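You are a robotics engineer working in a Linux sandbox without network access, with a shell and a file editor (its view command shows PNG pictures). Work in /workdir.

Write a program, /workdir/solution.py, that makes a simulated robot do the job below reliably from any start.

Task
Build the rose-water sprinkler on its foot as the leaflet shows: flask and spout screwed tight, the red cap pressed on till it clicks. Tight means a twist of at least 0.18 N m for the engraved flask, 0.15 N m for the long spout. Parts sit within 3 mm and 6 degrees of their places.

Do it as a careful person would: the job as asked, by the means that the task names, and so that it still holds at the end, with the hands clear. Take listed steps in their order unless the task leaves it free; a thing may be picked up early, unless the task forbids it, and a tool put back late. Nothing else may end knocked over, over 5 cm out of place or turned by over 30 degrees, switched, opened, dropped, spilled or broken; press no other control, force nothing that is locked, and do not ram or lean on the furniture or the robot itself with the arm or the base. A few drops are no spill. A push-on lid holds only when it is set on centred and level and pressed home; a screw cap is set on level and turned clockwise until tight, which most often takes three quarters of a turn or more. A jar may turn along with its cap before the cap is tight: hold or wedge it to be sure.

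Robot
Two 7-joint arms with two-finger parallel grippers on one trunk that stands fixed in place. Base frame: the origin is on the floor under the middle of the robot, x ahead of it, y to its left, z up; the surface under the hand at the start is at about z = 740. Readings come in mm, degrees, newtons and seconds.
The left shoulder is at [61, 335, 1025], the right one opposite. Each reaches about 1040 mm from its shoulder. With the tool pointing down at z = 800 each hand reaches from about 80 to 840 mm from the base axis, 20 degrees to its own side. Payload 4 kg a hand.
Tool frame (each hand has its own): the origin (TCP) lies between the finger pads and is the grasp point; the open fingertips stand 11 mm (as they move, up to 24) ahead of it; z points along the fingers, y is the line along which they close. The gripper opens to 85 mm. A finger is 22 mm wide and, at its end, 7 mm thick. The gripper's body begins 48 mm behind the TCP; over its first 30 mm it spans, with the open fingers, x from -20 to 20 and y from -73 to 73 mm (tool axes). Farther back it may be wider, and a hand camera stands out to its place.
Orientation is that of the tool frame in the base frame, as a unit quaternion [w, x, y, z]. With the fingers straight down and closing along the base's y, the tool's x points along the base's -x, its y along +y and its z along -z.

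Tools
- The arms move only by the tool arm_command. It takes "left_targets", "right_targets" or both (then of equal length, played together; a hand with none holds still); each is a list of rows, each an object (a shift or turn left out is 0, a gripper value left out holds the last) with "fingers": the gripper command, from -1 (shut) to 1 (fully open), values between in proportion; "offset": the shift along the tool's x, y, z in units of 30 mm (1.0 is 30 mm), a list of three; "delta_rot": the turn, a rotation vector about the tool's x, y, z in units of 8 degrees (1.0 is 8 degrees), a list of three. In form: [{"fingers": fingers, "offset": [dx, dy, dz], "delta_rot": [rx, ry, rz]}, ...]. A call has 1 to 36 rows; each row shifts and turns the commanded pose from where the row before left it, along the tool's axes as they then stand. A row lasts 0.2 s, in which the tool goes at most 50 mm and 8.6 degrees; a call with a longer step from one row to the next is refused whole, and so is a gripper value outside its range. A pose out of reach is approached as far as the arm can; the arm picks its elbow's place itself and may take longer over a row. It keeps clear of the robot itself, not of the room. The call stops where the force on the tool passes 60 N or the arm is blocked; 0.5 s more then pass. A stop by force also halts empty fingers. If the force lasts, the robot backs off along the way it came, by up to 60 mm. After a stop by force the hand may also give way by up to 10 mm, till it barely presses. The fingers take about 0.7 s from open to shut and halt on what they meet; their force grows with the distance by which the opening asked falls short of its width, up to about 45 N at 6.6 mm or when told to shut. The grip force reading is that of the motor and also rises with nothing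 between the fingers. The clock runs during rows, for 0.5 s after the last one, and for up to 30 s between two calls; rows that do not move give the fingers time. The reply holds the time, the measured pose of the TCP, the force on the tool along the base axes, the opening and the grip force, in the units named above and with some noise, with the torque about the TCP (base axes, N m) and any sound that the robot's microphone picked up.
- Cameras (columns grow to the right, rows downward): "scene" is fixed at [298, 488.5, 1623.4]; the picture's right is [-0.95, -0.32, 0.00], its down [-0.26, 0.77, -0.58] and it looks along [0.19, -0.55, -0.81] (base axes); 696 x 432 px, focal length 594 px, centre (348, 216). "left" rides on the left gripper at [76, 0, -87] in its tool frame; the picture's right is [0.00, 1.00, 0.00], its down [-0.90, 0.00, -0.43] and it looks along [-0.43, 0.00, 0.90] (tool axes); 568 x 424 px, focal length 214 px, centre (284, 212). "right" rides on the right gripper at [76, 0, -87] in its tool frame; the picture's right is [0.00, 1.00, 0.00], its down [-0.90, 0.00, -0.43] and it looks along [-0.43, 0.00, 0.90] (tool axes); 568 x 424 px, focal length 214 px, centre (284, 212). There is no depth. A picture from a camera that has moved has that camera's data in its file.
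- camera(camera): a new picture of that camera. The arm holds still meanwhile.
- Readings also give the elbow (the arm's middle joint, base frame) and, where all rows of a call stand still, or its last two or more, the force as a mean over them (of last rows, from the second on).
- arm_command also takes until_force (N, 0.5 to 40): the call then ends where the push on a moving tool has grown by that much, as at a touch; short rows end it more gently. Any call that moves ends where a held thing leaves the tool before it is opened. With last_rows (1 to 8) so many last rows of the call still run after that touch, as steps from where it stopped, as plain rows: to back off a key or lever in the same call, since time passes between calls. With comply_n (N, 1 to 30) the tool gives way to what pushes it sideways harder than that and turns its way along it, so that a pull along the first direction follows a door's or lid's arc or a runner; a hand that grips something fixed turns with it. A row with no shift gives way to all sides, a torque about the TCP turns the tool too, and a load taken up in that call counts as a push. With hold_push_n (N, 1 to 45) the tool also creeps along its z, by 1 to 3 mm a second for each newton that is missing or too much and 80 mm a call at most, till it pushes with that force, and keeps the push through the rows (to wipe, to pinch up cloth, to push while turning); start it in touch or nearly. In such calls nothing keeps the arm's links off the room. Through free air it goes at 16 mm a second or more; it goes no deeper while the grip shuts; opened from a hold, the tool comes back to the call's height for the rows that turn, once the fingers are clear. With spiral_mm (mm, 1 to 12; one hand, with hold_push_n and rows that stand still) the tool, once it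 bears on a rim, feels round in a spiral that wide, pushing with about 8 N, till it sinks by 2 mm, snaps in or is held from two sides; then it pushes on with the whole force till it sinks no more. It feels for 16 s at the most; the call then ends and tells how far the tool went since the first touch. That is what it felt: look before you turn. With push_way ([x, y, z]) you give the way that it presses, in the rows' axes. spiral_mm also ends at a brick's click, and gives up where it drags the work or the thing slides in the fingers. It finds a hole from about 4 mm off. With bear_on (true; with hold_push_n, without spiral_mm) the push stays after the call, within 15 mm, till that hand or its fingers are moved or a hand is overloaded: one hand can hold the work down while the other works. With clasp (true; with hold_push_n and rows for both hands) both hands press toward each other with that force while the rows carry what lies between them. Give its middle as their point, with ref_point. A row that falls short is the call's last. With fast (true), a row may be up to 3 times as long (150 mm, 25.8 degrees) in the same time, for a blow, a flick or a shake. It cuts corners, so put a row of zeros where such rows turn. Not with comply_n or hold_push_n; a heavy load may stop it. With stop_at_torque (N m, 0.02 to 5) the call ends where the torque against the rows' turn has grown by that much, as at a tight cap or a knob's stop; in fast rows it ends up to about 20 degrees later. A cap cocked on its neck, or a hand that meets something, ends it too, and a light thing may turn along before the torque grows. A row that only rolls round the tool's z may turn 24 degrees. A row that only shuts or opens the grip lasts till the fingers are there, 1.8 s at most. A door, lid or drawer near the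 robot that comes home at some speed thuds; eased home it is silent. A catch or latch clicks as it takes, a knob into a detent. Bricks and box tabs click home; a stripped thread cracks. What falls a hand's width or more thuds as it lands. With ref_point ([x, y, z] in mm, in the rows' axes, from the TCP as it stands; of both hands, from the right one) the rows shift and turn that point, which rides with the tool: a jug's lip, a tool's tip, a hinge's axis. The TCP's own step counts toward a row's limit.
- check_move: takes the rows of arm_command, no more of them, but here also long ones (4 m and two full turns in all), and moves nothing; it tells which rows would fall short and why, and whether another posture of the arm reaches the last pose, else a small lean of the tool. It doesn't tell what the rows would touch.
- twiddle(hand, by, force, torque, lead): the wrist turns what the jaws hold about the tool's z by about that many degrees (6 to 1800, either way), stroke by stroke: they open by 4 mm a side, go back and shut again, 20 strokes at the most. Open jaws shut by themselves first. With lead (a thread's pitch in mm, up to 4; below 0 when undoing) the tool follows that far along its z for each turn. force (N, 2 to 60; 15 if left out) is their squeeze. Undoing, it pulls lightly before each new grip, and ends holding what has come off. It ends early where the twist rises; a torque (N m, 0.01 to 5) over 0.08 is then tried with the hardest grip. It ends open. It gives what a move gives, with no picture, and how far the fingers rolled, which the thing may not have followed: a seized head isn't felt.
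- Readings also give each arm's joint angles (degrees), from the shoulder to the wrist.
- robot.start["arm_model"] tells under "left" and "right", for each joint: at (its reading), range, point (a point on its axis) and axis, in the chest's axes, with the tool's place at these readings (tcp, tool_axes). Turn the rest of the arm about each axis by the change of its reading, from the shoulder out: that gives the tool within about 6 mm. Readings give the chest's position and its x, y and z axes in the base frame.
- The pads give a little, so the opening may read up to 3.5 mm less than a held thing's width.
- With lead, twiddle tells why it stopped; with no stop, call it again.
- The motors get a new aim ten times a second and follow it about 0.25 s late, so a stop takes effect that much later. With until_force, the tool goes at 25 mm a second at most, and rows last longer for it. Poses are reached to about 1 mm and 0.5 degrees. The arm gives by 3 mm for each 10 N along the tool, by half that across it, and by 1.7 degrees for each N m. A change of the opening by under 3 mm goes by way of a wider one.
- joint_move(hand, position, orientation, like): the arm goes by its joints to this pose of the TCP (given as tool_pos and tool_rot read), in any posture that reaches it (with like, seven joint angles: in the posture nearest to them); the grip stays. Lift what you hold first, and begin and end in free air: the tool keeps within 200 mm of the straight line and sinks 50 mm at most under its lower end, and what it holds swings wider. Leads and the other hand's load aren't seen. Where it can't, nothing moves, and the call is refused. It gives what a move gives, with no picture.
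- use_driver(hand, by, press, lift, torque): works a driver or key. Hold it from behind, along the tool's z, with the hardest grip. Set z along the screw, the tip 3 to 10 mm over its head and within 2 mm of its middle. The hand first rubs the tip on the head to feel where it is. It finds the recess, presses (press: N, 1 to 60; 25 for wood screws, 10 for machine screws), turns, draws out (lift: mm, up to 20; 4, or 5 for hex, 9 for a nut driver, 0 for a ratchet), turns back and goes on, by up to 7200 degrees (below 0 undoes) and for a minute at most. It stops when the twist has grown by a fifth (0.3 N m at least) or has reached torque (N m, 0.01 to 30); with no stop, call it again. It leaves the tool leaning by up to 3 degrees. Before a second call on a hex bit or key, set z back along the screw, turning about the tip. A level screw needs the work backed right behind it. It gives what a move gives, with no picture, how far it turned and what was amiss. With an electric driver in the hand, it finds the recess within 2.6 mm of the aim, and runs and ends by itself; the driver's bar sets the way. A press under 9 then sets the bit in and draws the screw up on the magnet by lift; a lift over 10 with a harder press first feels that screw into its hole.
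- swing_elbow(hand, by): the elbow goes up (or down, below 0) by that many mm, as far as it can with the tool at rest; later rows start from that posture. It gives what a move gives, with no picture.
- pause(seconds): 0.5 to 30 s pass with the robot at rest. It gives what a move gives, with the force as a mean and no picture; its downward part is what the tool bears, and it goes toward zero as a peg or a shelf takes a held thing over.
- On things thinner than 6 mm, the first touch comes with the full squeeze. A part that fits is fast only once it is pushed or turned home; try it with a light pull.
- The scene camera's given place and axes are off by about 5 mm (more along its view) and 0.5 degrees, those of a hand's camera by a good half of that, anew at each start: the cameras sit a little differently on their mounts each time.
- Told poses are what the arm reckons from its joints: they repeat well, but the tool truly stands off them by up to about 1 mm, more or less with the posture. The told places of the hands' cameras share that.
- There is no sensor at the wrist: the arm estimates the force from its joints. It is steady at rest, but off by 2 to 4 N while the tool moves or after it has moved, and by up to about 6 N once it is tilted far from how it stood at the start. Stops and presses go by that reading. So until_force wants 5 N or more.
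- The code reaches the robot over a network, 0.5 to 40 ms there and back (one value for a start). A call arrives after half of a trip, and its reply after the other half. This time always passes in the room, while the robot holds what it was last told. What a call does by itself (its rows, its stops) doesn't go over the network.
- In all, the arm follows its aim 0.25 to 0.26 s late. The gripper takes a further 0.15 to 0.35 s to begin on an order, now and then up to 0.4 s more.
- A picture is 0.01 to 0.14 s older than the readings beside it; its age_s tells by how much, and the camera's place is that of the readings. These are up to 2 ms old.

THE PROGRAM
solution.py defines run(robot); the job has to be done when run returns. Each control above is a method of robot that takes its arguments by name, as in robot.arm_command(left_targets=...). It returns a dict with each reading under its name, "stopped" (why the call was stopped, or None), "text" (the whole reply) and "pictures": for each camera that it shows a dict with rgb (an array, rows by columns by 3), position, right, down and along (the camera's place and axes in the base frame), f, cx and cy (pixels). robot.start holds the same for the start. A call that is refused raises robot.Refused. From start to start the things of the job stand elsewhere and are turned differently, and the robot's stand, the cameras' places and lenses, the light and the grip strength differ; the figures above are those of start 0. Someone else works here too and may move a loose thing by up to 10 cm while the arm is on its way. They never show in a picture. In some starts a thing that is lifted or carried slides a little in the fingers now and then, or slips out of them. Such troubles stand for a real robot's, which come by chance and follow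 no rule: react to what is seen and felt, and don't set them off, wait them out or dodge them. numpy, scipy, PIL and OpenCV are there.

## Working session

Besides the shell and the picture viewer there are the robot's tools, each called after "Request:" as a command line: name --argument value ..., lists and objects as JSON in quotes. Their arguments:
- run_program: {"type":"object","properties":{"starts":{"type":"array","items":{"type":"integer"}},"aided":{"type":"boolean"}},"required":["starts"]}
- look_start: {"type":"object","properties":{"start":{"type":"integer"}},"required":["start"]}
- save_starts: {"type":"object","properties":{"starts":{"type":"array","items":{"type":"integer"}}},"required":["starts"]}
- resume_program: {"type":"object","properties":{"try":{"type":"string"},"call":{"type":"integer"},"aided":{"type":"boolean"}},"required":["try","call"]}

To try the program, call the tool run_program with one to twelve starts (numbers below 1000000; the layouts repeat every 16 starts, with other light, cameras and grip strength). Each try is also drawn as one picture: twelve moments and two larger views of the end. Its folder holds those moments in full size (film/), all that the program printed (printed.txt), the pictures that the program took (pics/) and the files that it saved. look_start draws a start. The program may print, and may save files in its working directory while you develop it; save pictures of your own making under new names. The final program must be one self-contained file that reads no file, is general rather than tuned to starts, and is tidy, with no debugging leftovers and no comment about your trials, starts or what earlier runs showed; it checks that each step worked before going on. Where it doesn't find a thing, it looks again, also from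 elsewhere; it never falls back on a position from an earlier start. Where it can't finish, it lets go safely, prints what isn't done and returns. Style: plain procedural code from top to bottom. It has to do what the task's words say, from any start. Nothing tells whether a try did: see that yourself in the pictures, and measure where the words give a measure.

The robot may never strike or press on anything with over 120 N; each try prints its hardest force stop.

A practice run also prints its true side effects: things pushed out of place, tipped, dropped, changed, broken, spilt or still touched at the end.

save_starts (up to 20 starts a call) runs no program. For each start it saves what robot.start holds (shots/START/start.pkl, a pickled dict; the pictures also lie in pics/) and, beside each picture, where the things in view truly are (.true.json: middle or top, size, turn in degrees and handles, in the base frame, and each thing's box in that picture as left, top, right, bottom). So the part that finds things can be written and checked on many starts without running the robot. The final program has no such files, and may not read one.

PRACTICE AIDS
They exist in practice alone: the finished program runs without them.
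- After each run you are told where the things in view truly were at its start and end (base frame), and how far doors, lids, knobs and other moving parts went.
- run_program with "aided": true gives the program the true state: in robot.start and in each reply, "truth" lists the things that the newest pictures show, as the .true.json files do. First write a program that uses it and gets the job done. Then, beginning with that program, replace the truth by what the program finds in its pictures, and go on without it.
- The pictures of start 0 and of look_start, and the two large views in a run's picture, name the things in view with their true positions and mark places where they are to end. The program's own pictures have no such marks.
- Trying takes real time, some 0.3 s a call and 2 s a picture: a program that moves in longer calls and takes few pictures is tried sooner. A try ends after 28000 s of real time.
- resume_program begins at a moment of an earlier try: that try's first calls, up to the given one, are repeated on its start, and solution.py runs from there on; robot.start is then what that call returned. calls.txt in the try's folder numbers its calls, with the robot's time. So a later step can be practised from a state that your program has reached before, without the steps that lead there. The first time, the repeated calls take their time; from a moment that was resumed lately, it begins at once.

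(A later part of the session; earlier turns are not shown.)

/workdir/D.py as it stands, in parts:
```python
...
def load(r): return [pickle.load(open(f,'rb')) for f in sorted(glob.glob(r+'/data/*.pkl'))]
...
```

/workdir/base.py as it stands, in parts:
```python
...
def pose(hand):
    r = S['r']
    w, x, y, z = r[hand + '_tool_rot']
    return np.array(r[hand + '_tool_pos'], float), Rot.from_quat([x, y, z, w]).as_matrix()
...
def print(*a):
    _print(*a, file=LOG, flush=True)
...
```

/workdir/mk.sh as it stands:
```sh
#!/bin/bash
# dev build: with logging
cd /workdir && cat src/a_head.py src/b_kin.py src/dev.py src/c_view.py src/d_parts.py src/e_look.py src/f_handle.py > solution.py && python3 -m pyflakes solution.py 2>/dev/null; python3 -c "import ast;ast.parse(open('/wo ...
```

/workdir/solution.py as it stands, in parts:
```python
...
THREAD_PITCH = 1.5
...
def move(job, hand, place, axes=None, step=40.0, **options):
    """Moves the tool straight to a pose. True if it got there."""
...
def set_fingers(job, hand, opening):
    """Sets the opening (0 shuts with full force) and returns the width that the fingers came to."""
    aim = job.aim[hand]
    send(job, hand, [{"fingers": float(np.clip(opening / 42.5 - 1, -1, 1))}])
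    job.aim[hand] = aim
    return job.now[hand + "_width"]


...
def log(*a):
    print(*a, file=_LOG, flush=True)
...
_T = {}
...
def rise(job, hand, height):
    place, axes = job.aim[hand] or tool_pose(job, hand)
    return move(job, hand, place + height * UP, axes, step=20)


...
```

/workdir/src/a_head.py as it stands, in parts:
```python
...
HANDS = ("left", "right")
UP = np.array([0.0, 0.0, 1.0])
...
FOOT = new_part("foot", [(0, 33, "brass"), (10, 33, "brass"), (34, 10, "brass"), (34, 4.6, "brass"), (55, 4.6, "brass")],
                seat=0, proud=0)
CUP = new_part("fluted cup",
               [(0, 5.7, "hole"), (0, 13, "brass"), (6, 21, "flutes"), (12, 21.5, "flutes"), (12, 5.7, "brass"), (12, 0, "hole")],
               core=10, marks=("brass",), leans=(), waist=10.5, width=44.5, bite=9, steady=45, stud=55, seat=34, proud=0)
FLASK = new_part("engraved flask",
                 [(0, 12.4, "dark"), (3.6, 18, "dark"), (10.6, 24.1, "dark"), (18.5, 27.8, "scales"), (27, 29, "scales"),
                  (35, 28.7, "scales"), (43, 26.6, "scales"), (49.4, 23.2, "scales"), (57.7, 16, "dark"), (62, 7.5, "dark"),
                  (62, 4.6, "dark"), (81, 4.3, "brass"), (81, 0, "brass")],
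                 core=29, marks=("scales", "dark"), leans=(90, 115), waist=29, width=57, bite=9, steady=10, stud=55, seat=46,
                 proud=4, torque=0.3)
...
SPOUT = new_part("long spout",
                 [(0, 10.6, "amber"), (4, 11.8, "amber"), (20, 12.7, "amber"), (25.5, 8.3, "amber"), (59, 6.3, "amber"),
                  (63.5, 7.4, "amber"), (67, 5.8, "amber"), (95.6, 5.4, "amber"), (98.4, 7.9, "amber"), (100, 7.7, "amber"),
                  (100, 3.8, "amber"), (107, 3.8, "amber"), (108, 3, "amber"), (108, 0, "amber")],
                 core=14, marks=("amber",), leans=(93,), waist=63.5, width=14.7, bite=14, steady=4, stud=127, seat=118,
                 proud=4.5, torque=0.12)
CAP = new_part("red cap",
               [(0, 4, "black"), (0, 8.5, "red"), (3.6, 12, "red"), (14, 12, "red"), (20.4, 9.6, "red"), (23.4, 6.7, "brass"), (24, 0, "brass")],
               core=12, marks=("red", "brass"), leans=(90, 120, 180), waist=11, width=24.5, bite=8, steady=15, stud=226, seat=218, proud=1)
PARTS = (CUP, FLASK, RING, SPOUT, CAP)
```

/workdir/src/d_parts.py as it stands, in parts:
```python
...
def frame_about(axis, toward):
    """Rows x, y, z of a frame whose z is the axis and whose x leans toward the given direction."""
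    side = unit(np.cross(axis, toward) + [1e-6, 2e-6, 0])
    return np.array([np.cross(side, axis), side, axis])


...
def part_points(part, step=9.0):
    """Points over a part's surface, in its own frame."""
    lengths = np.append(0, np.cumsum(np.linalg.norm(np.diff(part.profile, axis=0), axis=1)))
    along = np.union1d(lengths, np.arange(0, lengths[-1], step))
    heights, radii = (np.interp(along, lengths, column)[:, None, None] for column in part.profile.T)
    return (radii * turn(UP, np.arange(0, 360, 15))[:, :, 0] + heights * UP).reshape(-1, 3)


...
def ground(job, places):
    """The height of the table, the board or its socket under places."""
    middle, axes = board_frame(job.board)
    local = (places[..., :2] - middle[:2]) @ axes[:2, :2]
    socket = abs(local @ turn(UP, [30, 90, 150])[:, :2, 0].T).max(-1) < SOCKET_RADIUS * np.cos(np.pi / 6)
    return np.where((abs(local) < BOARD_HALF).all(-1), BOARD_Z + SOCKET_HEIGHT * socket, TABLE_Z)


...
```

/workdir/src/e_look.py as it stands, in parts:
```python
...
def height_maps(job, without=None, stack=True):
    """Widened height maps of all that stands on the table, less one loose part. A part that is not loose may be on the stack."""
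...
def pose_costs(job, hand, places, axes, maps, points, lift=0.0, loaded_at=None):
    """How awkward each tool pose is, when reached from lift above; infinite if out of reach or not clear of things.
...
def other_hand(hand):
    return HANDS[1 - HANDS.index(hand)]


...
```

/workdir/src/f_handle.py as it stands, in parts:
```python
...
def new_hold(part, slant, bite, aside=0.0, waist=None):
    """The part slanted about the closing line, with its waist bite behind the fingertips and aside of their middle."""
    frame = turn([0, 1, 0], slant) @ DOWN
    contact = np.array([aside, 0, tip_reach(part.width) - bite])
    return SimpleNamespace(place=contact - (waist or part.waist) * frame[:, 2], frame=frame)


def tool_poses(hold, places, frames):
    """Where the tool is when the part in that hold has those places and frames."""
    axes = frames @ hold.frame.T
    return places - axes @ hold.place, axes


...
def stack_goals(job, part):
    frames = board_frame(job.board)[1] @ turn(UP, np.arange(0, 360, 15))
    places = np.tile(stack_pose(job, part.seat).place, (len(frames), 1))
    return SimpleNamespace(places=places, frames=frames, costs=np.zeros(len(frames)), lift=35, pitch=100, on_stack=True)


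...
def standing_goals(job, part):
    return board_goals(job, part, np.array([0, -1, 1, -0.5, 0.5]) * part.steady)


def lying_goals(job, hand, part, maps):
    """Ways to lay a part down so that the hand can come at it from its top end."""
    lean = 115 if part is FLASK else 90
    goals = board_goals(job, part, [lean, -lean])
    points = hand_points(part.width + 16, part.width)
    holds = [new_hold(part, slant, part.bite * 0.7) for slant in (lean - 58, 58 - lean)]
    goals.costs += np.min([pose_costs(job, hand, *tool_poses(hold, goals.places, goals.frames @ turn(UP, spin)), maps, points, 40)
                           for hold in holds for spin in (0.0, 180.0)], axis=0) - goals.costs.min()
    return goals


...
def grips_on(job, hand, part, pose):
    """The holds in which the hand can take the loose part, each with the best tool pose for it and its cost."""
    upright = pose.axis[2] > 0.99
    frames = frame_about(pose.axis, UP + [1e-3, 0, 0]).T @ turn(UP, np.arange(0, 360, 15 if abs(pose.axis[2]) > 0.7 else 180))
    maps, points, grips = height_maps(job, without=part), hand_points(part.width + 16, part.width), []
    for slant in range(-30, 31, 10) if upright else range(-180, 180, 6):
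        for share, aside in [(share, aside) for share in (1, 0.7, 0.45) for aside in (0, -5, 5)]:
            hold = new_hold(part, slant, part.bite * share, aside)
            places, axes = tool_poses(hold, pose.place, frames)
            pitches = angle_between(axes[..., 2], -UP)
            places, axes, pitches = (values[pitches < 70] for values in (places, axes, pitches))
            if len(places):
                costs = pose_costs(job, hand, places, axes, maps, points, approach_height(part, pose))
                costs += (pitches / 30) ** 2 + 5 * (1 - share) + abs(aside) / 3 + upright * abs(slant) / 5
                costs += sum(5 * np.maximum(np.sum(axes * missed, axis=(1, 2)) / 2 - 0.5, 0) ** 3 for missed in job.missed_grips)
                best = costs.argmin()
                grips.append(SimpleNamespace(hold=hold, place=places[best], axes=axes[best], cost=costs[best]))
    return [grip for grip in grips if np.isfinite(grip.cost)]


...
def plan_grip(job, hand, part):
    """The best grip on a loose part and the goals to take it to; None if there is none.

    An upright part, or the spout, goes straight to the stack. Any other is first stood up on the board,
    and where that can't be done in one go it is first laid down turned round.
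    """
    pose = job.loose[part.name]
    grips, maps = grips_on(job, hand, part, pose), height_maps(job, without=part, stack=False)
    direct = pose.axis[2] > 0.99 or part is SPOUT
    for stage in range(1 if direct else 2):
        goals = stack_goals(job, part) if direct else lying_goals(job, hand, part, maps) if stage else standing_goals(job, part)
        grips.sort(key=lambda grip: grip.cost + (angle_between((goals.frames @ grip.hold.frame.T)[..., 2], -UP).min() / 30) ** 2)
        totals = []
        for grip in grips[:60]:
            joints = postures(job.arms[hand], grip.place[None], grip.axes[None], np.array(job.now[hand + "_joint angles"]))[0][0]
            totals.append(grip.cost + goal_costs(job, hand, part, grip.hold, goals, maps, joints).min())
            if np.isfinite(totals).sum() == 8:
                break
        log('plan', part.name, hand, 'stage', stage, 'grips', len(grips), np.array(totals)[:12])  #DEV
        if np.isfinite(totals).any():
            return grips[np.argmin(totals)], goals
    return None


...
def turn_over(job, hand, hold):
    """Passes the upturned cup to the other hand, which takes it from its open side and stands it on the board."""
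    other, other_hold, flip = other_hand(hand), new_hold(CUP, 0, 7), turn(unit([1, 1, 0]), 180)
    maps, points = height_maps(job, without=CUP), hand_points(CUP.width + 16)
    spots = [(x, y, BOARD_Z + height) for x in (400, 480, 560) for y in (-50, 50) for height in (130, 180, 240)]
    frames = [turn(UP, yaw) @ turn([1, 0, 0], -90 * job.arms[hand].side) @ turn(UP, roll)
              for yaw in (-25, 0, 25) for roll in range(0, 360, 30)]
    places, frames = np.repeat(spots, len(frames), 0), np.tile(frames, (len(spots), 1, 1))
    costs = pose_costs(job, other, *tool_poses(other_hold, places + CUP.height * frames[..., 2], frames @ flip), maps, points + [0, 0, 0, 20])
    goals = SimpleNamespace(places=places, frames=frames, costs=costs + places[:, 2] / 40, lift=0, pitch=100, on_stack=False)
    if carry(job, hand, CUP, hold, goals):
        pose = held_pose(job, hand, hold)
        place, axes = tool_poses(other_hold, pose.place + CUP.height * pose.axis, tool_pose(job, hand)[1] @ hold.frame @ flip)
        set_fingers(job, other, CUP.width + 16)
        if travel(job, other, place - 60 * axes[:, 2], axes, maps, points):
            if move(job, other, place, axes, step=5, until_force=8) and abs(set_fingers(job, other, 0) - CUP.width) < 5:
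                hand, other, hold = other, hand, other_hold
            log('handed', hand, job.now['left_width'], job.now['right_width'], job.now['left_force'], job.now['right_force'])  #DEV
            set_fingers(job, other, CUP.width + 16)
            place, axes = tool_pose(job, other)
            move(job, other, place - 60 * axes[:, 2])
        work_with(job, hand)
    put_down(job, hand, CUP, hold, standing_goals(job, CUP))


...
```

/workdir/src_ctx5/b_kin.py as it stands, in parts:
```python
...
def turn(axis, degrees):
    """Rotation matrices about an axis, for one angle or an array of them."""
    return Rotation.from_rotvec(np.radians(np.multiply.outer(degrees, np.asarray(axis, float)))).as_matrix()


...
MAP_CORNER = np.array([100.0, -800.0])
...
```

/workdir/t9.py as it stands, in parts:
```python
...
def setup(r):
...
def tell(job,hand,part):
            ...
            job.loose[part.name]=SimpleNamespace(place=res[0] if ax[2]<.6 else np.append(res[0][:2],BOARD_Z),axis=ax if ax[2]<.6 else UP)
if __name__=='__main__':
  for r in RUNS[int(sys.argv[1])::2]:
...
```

```bash
cd /workdir && python3 - <<'EOF'
def sub(path, old, new):
    s=open(path).read()
    assert s.count(old)==1, (path, old, s.count(old))
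    open(path,'w').write(s.replace(old,new))
F='src/f_handle.py'
sub(F,'''    holds = [new_hold(part, slant, part.bite * 0.7) for slant in (lean - 58, 58 - lean)]''','''    holds = [new_hold(part, slant, -4) for slant in (lean - 58, 58 - lean)]''')
sub(F,'''    direct = pose.axis[2] > 0.99 or part is SPOUT
    for stage in range(1 if direct else 2):
        goals = stack_goals(job, part) if direct else lying_goals(job, hand, part, maps) if stage else standing_goals(job, part)
''','''    upright = pose.axis[2] > 0.99
    for stage in range(1 if upright or part is CUP else 2):
        goals = (lying_goals(job, hand, part, maps) if stage else
                 stack_goals(job, part) if upright or part is SPOUT else standing_goals(job, part))
''')
sub(F,'''    costs = pose_costs(job, other, *tool_poses(other_hold, places + CUP.height * frames[..., 2], frames @ flip), maps, points + [0, 0, 0, 20])
    goals = SimpleNamespace(places=places, frames=frames, costs=costs + places[:, 2] / 40, lift=0, pitch=100, on_stack=False)
''','''    ends, turns = tool_poses(other_hold, places + CUP.height * frames[..., 2], frames @ flip)
    costs = sum(pose_costs(job, other, ends - back * turns[..., 2], turns, maps, points + [0, 0, 0, 25]) for back in (0, 60))
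    goals = SimpleNamespace(places=places, frames=frames, costs=costs / 2 + places[:, 2] / 40, lift=0, pitch=100, on_stack=False)
''')
EOF
export OMP_NUM_THREADS=1; (timeout 560 python3 t23.py 0 > v/t9_0.txt 2>&1 &) ; timeout 560 python3 t23.py 1 > v/t9_1.txt 2>&1; sleep 15; cat v/t9_0.txt v/t9_1.txt | grep -v "tilt   0" | grep -E "cap|NO PLAN|over|no way|Error|handed"| cut -c1-150
```

```text
      handed left 44.5 44.5 [0.0, 0.0, 0.0] [0.0, 0.0, 0.0]
   over 62.791567490734394 1020.0 namespace(place=array([ 445.35, -111.23,  730.  ]), axis=array([0., 0., 1.]), merit=0) 2.858078956604004
  red cap [-110.  240.  765.] [-0.84 -0.22 -0.5 ]
   red cap        left  tilt 120 pitch  6 bite 8.0 aside -5 cost 3.4 | ok board lean  90 pitch 36 at [451. 199. 783.] top 806 jump 2 jm 0  2.4s 0.6s
   red cap        left  tilt  90 pitch 30 bite 5.6 aside  0 cost 5.6 | ok board lean  15 pitch 45 at [584.  72. 774.] top 814 jump 34 jm 0  3.1s 1.3s
  red cap [-160. -248.  752.] [-0. -0. -1.]
   red cap        right tilt 180 pitch 48 bite 5.6 aside  0 cost 7.3 | ok board lean  90 pitch 42 at [ 443. -219.  785.] top 806 jump 17 jm 0  2.5s 0.
   red cap        right tilt  90 pitch 36 bite 5.6 aside  0 cost 4.9 | ok board lean   7 pitch 47 at [ 446. -233.  774.] top 805 jump 5 jm 0  3.7s 0.8
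      handed right 44.5 44.5 [0.0, 0.0, 0.0] [0.0, 0.0, 0.0]
   over 57.16903522119752 1032.0 namespace(place=array([392.97, 234.59, 730.76]), axis=array([ 0.19, -0.33,  0.92]), merit=0) 2.929440498352051
   long spout left NO PLAN [525.52 148.18 765.73] 92.99999999999999
   long spout right NO PLAN [525.52 148.18 765.73] 92.99999999999999
   blue ring left NO PLAN [601.88 362.37 755.  ] 89.99999999999999
   blue ring right NO PLAN [601.88 362.37 755.  ] 89.99999999999999
  red cap [  24. -118.  765.] [-0.72 -0.48 -0.5 ]
   red cap        right tilt 120 pitch 12 bite 3.6 aside -5 cost 10.0 | ok board lean  90 pitch 18 at [389. -58. 784.] top 811 jump 4 jm 0  2.8s 1.0s
   red cap        right tilt  90 pitch 30 bite 5.6 aside  0 cost 4.2 | ok board lean  15 pitch 45 at [397. -71. 774.] top 806 jump 5 jm 0  3.8s 1.0s
  red cap [-55. -72. 764.] [ 0. -0. -1.]
   red cap        left  tilt 180 pitch 42 bite 3.6 aside  0 cost 7.8 | ok board lean  90 pitch 48 at [393. 279. 784.] top 806 jump 20 jm 0  2.6s 2.3s
   red cap        left  tilt  90 pitch 42 bite 5.6 aside  0 cost 7.0 | ok board lean   7 pitch 41 at [445. 293. 773.] top 806 jump 5 jm 0  3.5s 0.8s
      handed right 44.5 44.5 [0.0, 0.0, 0.0] [0.0, 0.0, 0.0]
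   over 66.50232119070405 1020.0 namespace(place=array([ 495.11, -160.26,  730.  ]), axis=array([-0., -0.,  1.]), merit=0) 3.005628824234009
  red cap [-103. -270.  764.] [-0.76 -0.42 -0.5 ]
   red cap        right tilt 120 pitch  0 bite 5.6 aside  0 cost 4.6 | ok board lean  90 pitch 30 at [ 493. -268.  784.] top 808 jump 2 jm 0  2.4s 0.7
   red cap        right tilt  90 pitch 48 bite 3.6 aside  0 cost 7.4 | ok board lean   0 pitch 42 at [ 495. -280.  772.] top 806 jump 5 jm 0  3.9s 0.9
  red cap [-68. 114. 764.] [ 0.  0. -1.]
   red cap        left  tilt 180 pitch 54 bite 5.6 aside  0 cost 6.6 | ok board lean  90 pitch 36 at [494. 128. 784.] top 807 jump 6 jm 0  2.6s 1.0s
      handed right 44.5 44.5 [0.0, 0.0, 0.0] [0.0, 0.0, 0.0]
   over 69.798363214197 1056.9999999999998 namespace(place=array([ 484.72, -125.48,  730.76]), axis=array([-0.07, -0.38,  0.92]), merit=0) 3.298703193
  red cap [ -16. -242.  765.] [-0.71  0.5  -0.5 ]
   red cap        right tilt 120 pitch 24 bite 8.0 aside  0 cost 5.1 | ok board lean  90 pitch  6 at [ 383. -125.  784.] top 805 jump 3 jm 0  2.2s 0.6
   red cap        right tilt  90 pitch 36 bite 5.6 aside  0 cost 4.7 | ok board lean  15 pitch 39 at [ 397. -128.  774.] top 807 jump 4 jm 0  3.0s 0.8
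  red cap [-101. -157.  764.] [ 0. -0. -1.]
   red cap        right tilt 180 pitch 54 bite 5.6 aside  0 cost 7.2 | ok board lean  90 pitch 36 at [338. -59. 784.] top 855 jump 8 jm 0  2.0s 0.9s
   red cap        right tilt  90 pitch 30 bite 5.6 aside  0 cost 4.7 | ok board lean  15 pitch 45 at [345. -72. 774.] top 806 jump 5 jm 0  3.2s 0.8s
      handed right 44.5 44.5 [0.0, 0.0, 0.0] [0.0, 0.0, 0.0]
   over 14.84162666711309 1020.0 namespace(place=array([ 496.35, -156.52,  730.76]), axis=array([-0.19, -0.33,  0.92]), merit=0) 2.9961097240448
   blue ring right NO PLAN [ 713.21 -372.45  755.  ] 89.99999999999999
   blue ring left NO PLAN [ 713.21 -372.45  755.  ] 89.99999999999999
  red cap [ -14. -289.  753.] [-0.55 -0.67 -0.5 ]
   red cap right NO PLAN [ 557.17 -350.62  758.51] 119.99999999999999
   red cap left NO PLAN [ 557.17 -350.62  758.51] 119.99999999999999
  red cap [120.  61. 764.] [-0.  0. -1.]
   red cap        right tilt 180 pitch 54 bite 5.6 aside  0 cost 6.8 | ok board lean  90 pitch 36 at [ 640. -170.  784.] top 807 jump 4 jm 0  2.5s 1.7
   red cap        right tilt  90 pitch 18 bite 8.0 aside  0 cost 2.0 | ok board lean  90 pitch 18 at [ 640. -170.  784.] top 804 jump 1 jm 0  2.8s 1.0
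   red cap        right tilt  90 pitch 18 bite 8.0 aside  0 cost 2.0 | ok board lean  90 pitch 18 at [ 640. -170.  784.] top 804 jump 1 jm 0  2.8s 1.0
      handed left 44.5 44.5 [0.0, 0.0, 0.0] [0.0, 0.0, 0.0]
   over 27.73695796961252 1031.9999999999995 namespace(place=array([392.35, 139.27, 730.  ]), axis=array([0., 0., 1.]), merit=0) 3.175222635269165
  red cap [ -10. -149.  765.] [ 0.87  0.04 -0.5 ]
   red cap        right tilt 120 pitch 42 bite 3.6 aside  0 cost 8.5 | ok board lean  15 pitch 63 at [ 398. -283.  774.] top 805 jump 5 jm 0  2.8s 0.7
  red cap [ 50. 145. 764.] [ 0. -0. -1.]
   red cap        left  tilt 180 pitch 48 bite 3.6 aside  0 cost 8.2 | ok board lean  90 pitch 42 at [534. 129. 784.] top 804 jump 6 jm 0  2.6s 1.3s
   red cap        left  tilt  90 pitch 30 bite 5.6 aside  0 cost 4.7 | ok board lean  15 pitch 45 at [493. 143. 774.] top 806 jump 4 jm 0  3.6s 0.9s
```

```bash
cd /workdir && sed -i 's/for grip in grips\[:60\]:/for grip in grips:/' src/f_handle.py && cat > t24.py <<'EOF'
exec(open('t9.py').read().split("if __name__")[0])
rng=np.random.default_rng(int(sys.argv[1]))
for r in RUNS[int(sys.argv[1])::2]:
    job=setup(r); L=dict(job.loose)
    for part,lean in ((CAP,90),(CAP,90),(FLASK,115)):
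        k=[p.name for p in PARTS].index(part.name); job.stack=[FOOT,*PARTS[:k+1]]; job.loose={p.name:L[p.name] for p in PARTS[k:]}
        while True:
            core=np.append(job.board[:2]+rng.uniform([-170,-330],[120,330]),0)
            if np.linalg.norm(core[:2]-job.board[:2])>90 and height_maps(job,without=part)[5][tuple(((core[:2]-MAP_CORNER)/2).astype(int))]<755: break
        ax=turn(UP,rng.uniform(0,360))@turn([0,1,0],lean)@UP
        pts=(part_points(part,2)-part.core*UP)@frame_about(ax,UP+[1e-3,0,0])
        core[2]=(ground(job,core+pts)-pts[:,2]).max()
        job.loose[part.name]=SimpleNamespace(place=core-part.core*ax,axis=ax); print(r[-2:],part.name,core.round(),ax)
        for k in range(4):
            pose=job.loose[part.name]; hand=HANDS[int(pose.place[1]<0)]
            res=tell(job,hand,part) or tell(job,other_hand(hand),part)
            if res is None or res[1][2]>.6: break
            job.loose[part.name]=SimpleNamespace(place=res[0],axis=res[1])
EOF
export OMP_NUM_THREADS=1; (timeout 560 python3 t24.py 0 > v/t9_0.txt 2>&1 &) ; timeout 560 python3 t24.py 1 > v/t9_1.txt 2>&1; sleep 15; cat v/t9_0.txt v/t9_1.txt | awk '/^[0-9]/{printf "\n%s :",$0; next} /NO PLAN|Error|FAIL|NO WAY/{printf " !%s", $0; next} {for(i=1;i<=NF;i++) if($i=="lean") printf " ->%s(%s)",$(i+1),$(NF-1)}' | cut -c1-200
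```

```text
16 red cap [ 530. -173.  764.] [0.97 0.25 0.  ] : ->15(3.7s)
16 red cap [350. 186. 752.] [ 0.85 -0.52  0.  ] : ->7(3.9s)
16 engraved flask [521. 130. 782.] [-0.87 -0.25 -0.42] : ->5(2.5s)
18 red cap [615. 237. 764.] [1.   0.02 0.  ] : ->15(4.1s)
18 red cap [ 592. -279.  752.] [-0.13 -0.99  0.  ] : ->15(3.6s)
18 engraved flask [395. 269. 782.] [-0.88 -0.23 -0.42] : ->115(2.7s) ->0(2.5s)
20 red cap [ 332. -120.  764.] [0.98 0.18 0.  ] : ->90(2.5s) ->90(2.8s) ->15(3.4s)
20 red cap [281.  44. 755.] [-0.6 -0.8  0. ] : !   red cap left NO PLAN [288.34  53.51 755.12] 89.99999999999999 !   red cap right NO PLAN [288.34  53.51 755.12] 89.99999999999999
20 engraved flask [534. 249. 770.] [-0.36 -0.83 -0.42] : ->5(2.4s)
22 red cap [ 507. -311.  764.] [-0.18 -0.98  0.  ] : ->15(4.0s)
22 red cap [ 547. -195.  764.] [-1.    0.09  0.  ] : ->15(3.1s)
22 engraved flask [652. 217. 775.] [-0.57  0.71 -0.42] : ->0(3.0s)
24 red cap [ 462. -186.  764.] [-0.83 -0.56  0.  ] : ->15(3.3s)
24 red cap [ 394. -140.  764.] [ 0.77 -0.64  0.  ] : ->0(3.6s)
24 engraved flask [362.  13. 782.] [ 0.78  0.46 -0.42] : ->0(3.0s)
28 red cap [637. 119. 764.] [0.07 1.   0.  ] : ->0(3.7s)
28 red cap [ 650. -362.  752.] [-0.52  0.86  0.  ] : ->90(2.4s) ->15(3.5s)
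28 engraved flask [ 439. -103.  781.] [ 0.26 -0.87 -0.42] : ->0(3.1s)
30 red cap [ 360. -266.  752.] [-0.83  0.56  0.  ] : !   red cap right NO PLAN [ 369.74 -272.6   752.  ] 89.99999999999999 !   red cap left NO PLAN [ 369.74 -272.6   752.  ] 89.99999999999999
30 red cap [ 351. -240.  764.] [-0.88 -0.48  0.  ] : ->90(2.6s) ->7(3.5s)
30 engraved flask [380. 143. 782.] [ 0.28  0.86 -0.42] : ->0(2.9s)
17 red cap [392. 378. 752.] [0.62 0.79 0.  ] : ->15(3.0s)
17 red cap [518. -44. 764.] [-0.89  0.46  0.  ] : ->15(3.0s)
17 engraved flask [483.  21. 782.] [-0.86 -0.28 -0.42] : ->115(2.6s) ->10(2.9s)
19 red cap [302. 199. 752.] [-0.97 -0.24  0.  ] : ->90(2.5s) ->15(3.6s)
19 red cap [389. 222. 764.] [-0.33  0.94  0.  ] : ->0(4.2s)
19 engraved flask [ 425. -210.  782.] [-0.74  0.52 -0.42] : ->5(2.5s)
21 red cap [354. -76. 764.] [ 0. -1.  0.] : ->15(4.3s)
21 red cap [579. 386. 752.] [-0.16 -0.99  0.  ] : ->15(3.3s)
21 engraved flask [452. -66. 782.] [ 0.48  0.77 -0.42] : ->115(2.4s) ->0(2.7s)
23 red cap [625. -58. 764.] [0.75 0.67 0.  ] : ->15(2.9s)
23 red cap [525. 114. 764.] [-0.76 -0.65  0.  ] : ->15(3.1s)
23 engraved flask [ 610. -373.  770.] [-0.89 -0.16 -0.42] : !   engraved flask right NO PLAN [ 635.72 -368.05  782.28] 115.0 !   engraved flask left NO PLAN [ 635.72 -368.05  782.28] 115.0
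27 red cap [ 429. -360.  752.] [-0.63 -0.78  0.  ] : !   red cap right NO PLAN [ 436.21 -350.38  752.  ] 89.99999999999999 !   red cap left NO PLAN [ 436.21 -350.38  752.  ] 89.99999999999999
27 red cap [543.  -9. 764.] [-0.06  1.    0.  ] : ->15(3.2s)
27 engraved flask [444.  96. 782.] [ 0.54  0.73 -0.42] : ->10(3.0s)
29 red cap [532.  51. 764.] [ 0.23 -0.97  0.  ] : ->15(2.4s)
29 red cap [350. 129. 764.] [0.36 0.93 0.  ] : ->15(3.9s)
29 engraved flask [318. 164. 778.] [ 0.58 -0.69 -0.42] : ->5(2.4s)
31 red cap [ 475. -295.  752.] [-0.61 -0.79  0.  ] : ->15(4.5s)
31 red cap [604. 252. 764.] [-0.2   0.98  0.  ] : ->15(4.0s)
31 engraved flask [458. 123. 782.] [ 0.31 -0.85 -0.42] : ->5(2.3s)
```

```bash
cd /workdir && python3 - <<'EOF'
import json,glob
T={}
for s in range(16):
    d={}
    for f in glob.glob('/workdir/shots/%d/pics/*.true.json'%s):
        j=json.load(open(f))
        for t in j if isinstance(j,list) else j['things']: d[t['name']]=t['centre'][:2]
    T[s]={k:d[k] for k in ('fluted cup','engraved flask','blue ring','red cap','long spout') if k in d}
open('src/inject.py','w').write('''

# ---- DEV fault injection
_LAYOUTS = %r
_PLAN = {}
exec(%s)
_F = set()
_begin, _carry, _shows, _twiddle, _press, _move = begin, carry, shows_flutes, twiddle, press, move
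def begin(job):
    _begin(job)
    k = min(_LAYOUTS, key=lambda s: np.mean([np.linalg.norm(np.array(c) - _T[n]['centre'][:2]) for n, c in _LAYOUTS[s].items() if n in _T]))
    _F.update(_PLAN.get(k, ())); log('INJECT', k, _F, _os.getcwd())
def _once(name):
    if name in _F: _F.discard(name); log('INJECTED', name); return True
def _drop(job, hand, part):
    set_fingers(job, hand, part.width + 12); job.now = job.robot.pause(seconds=1.5); set_fingers(job, hand, 0)
def carry(job, hand, part, hold, goals):
    short = part.name.split()[1]
    if _once('early ' + short):
        rise(job, hand, 15); _drop(job, hand, part); return False
    global follow
    if _once('mid ' + short):
        keep_follow = follow
        def follow(job, hand, poses, step, **o):
            return keep_follow(job, hand, poses[:15], step, **o)
        _carry(job, hand, part, hold, goals); follow = keep_follow
        _drop(job, hand, part); return False
    ok = _carry(job, hand, part, hold, goals)
    if ok and goals.on_stack and _once('late ' + short):
        move(job, hand, job.aim[hand][0] + [6, 5, 0]); _drop(job, hand, part); return False
    return ok
def shows_flutes(pose, views):
    if len(views) == 2 and np.linalg.norm(views[0].place - pose.place) < 230 and 'flip' in _F and _F_state['picking']: return True
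    return _shows(pose, views)
_F_state = {'picking': False}
_confirm, _turn_over = confirm, turn_over
def confirm(job, hand, part):
    _F_state['picking'] = True
    return _confirm(job, hand, part)
def turn_over(job, hand, hold):
    _once('flip'); return _turn_over(job, hand, hold)
def twiddle(job, hand, way, torque):
    if way > 0 and _once('undo ' + ('flask' if torque > 0.2 else 'spout')):
        job.aim[hand] = None
        job.now = job.robot.twiddle(hand=hand, by=400, force=20, torque=torque, lead=THREAD_PITCH); return 400, 'twist'
    return _twiddle(job, hand, way, torque)
def press(job, hand, force):
    if force < 15 and 'nopress' in _F: return
    return _press(job, hand, force)
''' % (T, 'PLANTEXT'))
EOF
cat > mki.sh <<'EOF'
#!/bin/bash
# dev build with fault injection: ./mki.sh "{2:['flip'],...}"
cd /workdir && ./mk.sh && python3 - "$1" <<'E2'
import sys
s=open('src/inject.py').read().replace("_PLAN = {}\nexec(PLANTEXT)","_PLAN = "+sys.argv[1])
open('solution.py','a').write(s)
E2
python3 -c "import ast;ast.parse(open('/workdir/solution.py').read())"
EOF
chmod +x mki.sh; ./mki.sh "{0:['flip','nopress'],2:['nopress'],3:['undo flask','mid spout'],5:['undo spout'],6:['flip','mid ring'],8:[],9:['early spout','mid cap'],10:['late cup','late cap'],13:['late flask','late ring'],14:['mid flask','late spout']}"
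```

```text
1429 solution.py
```

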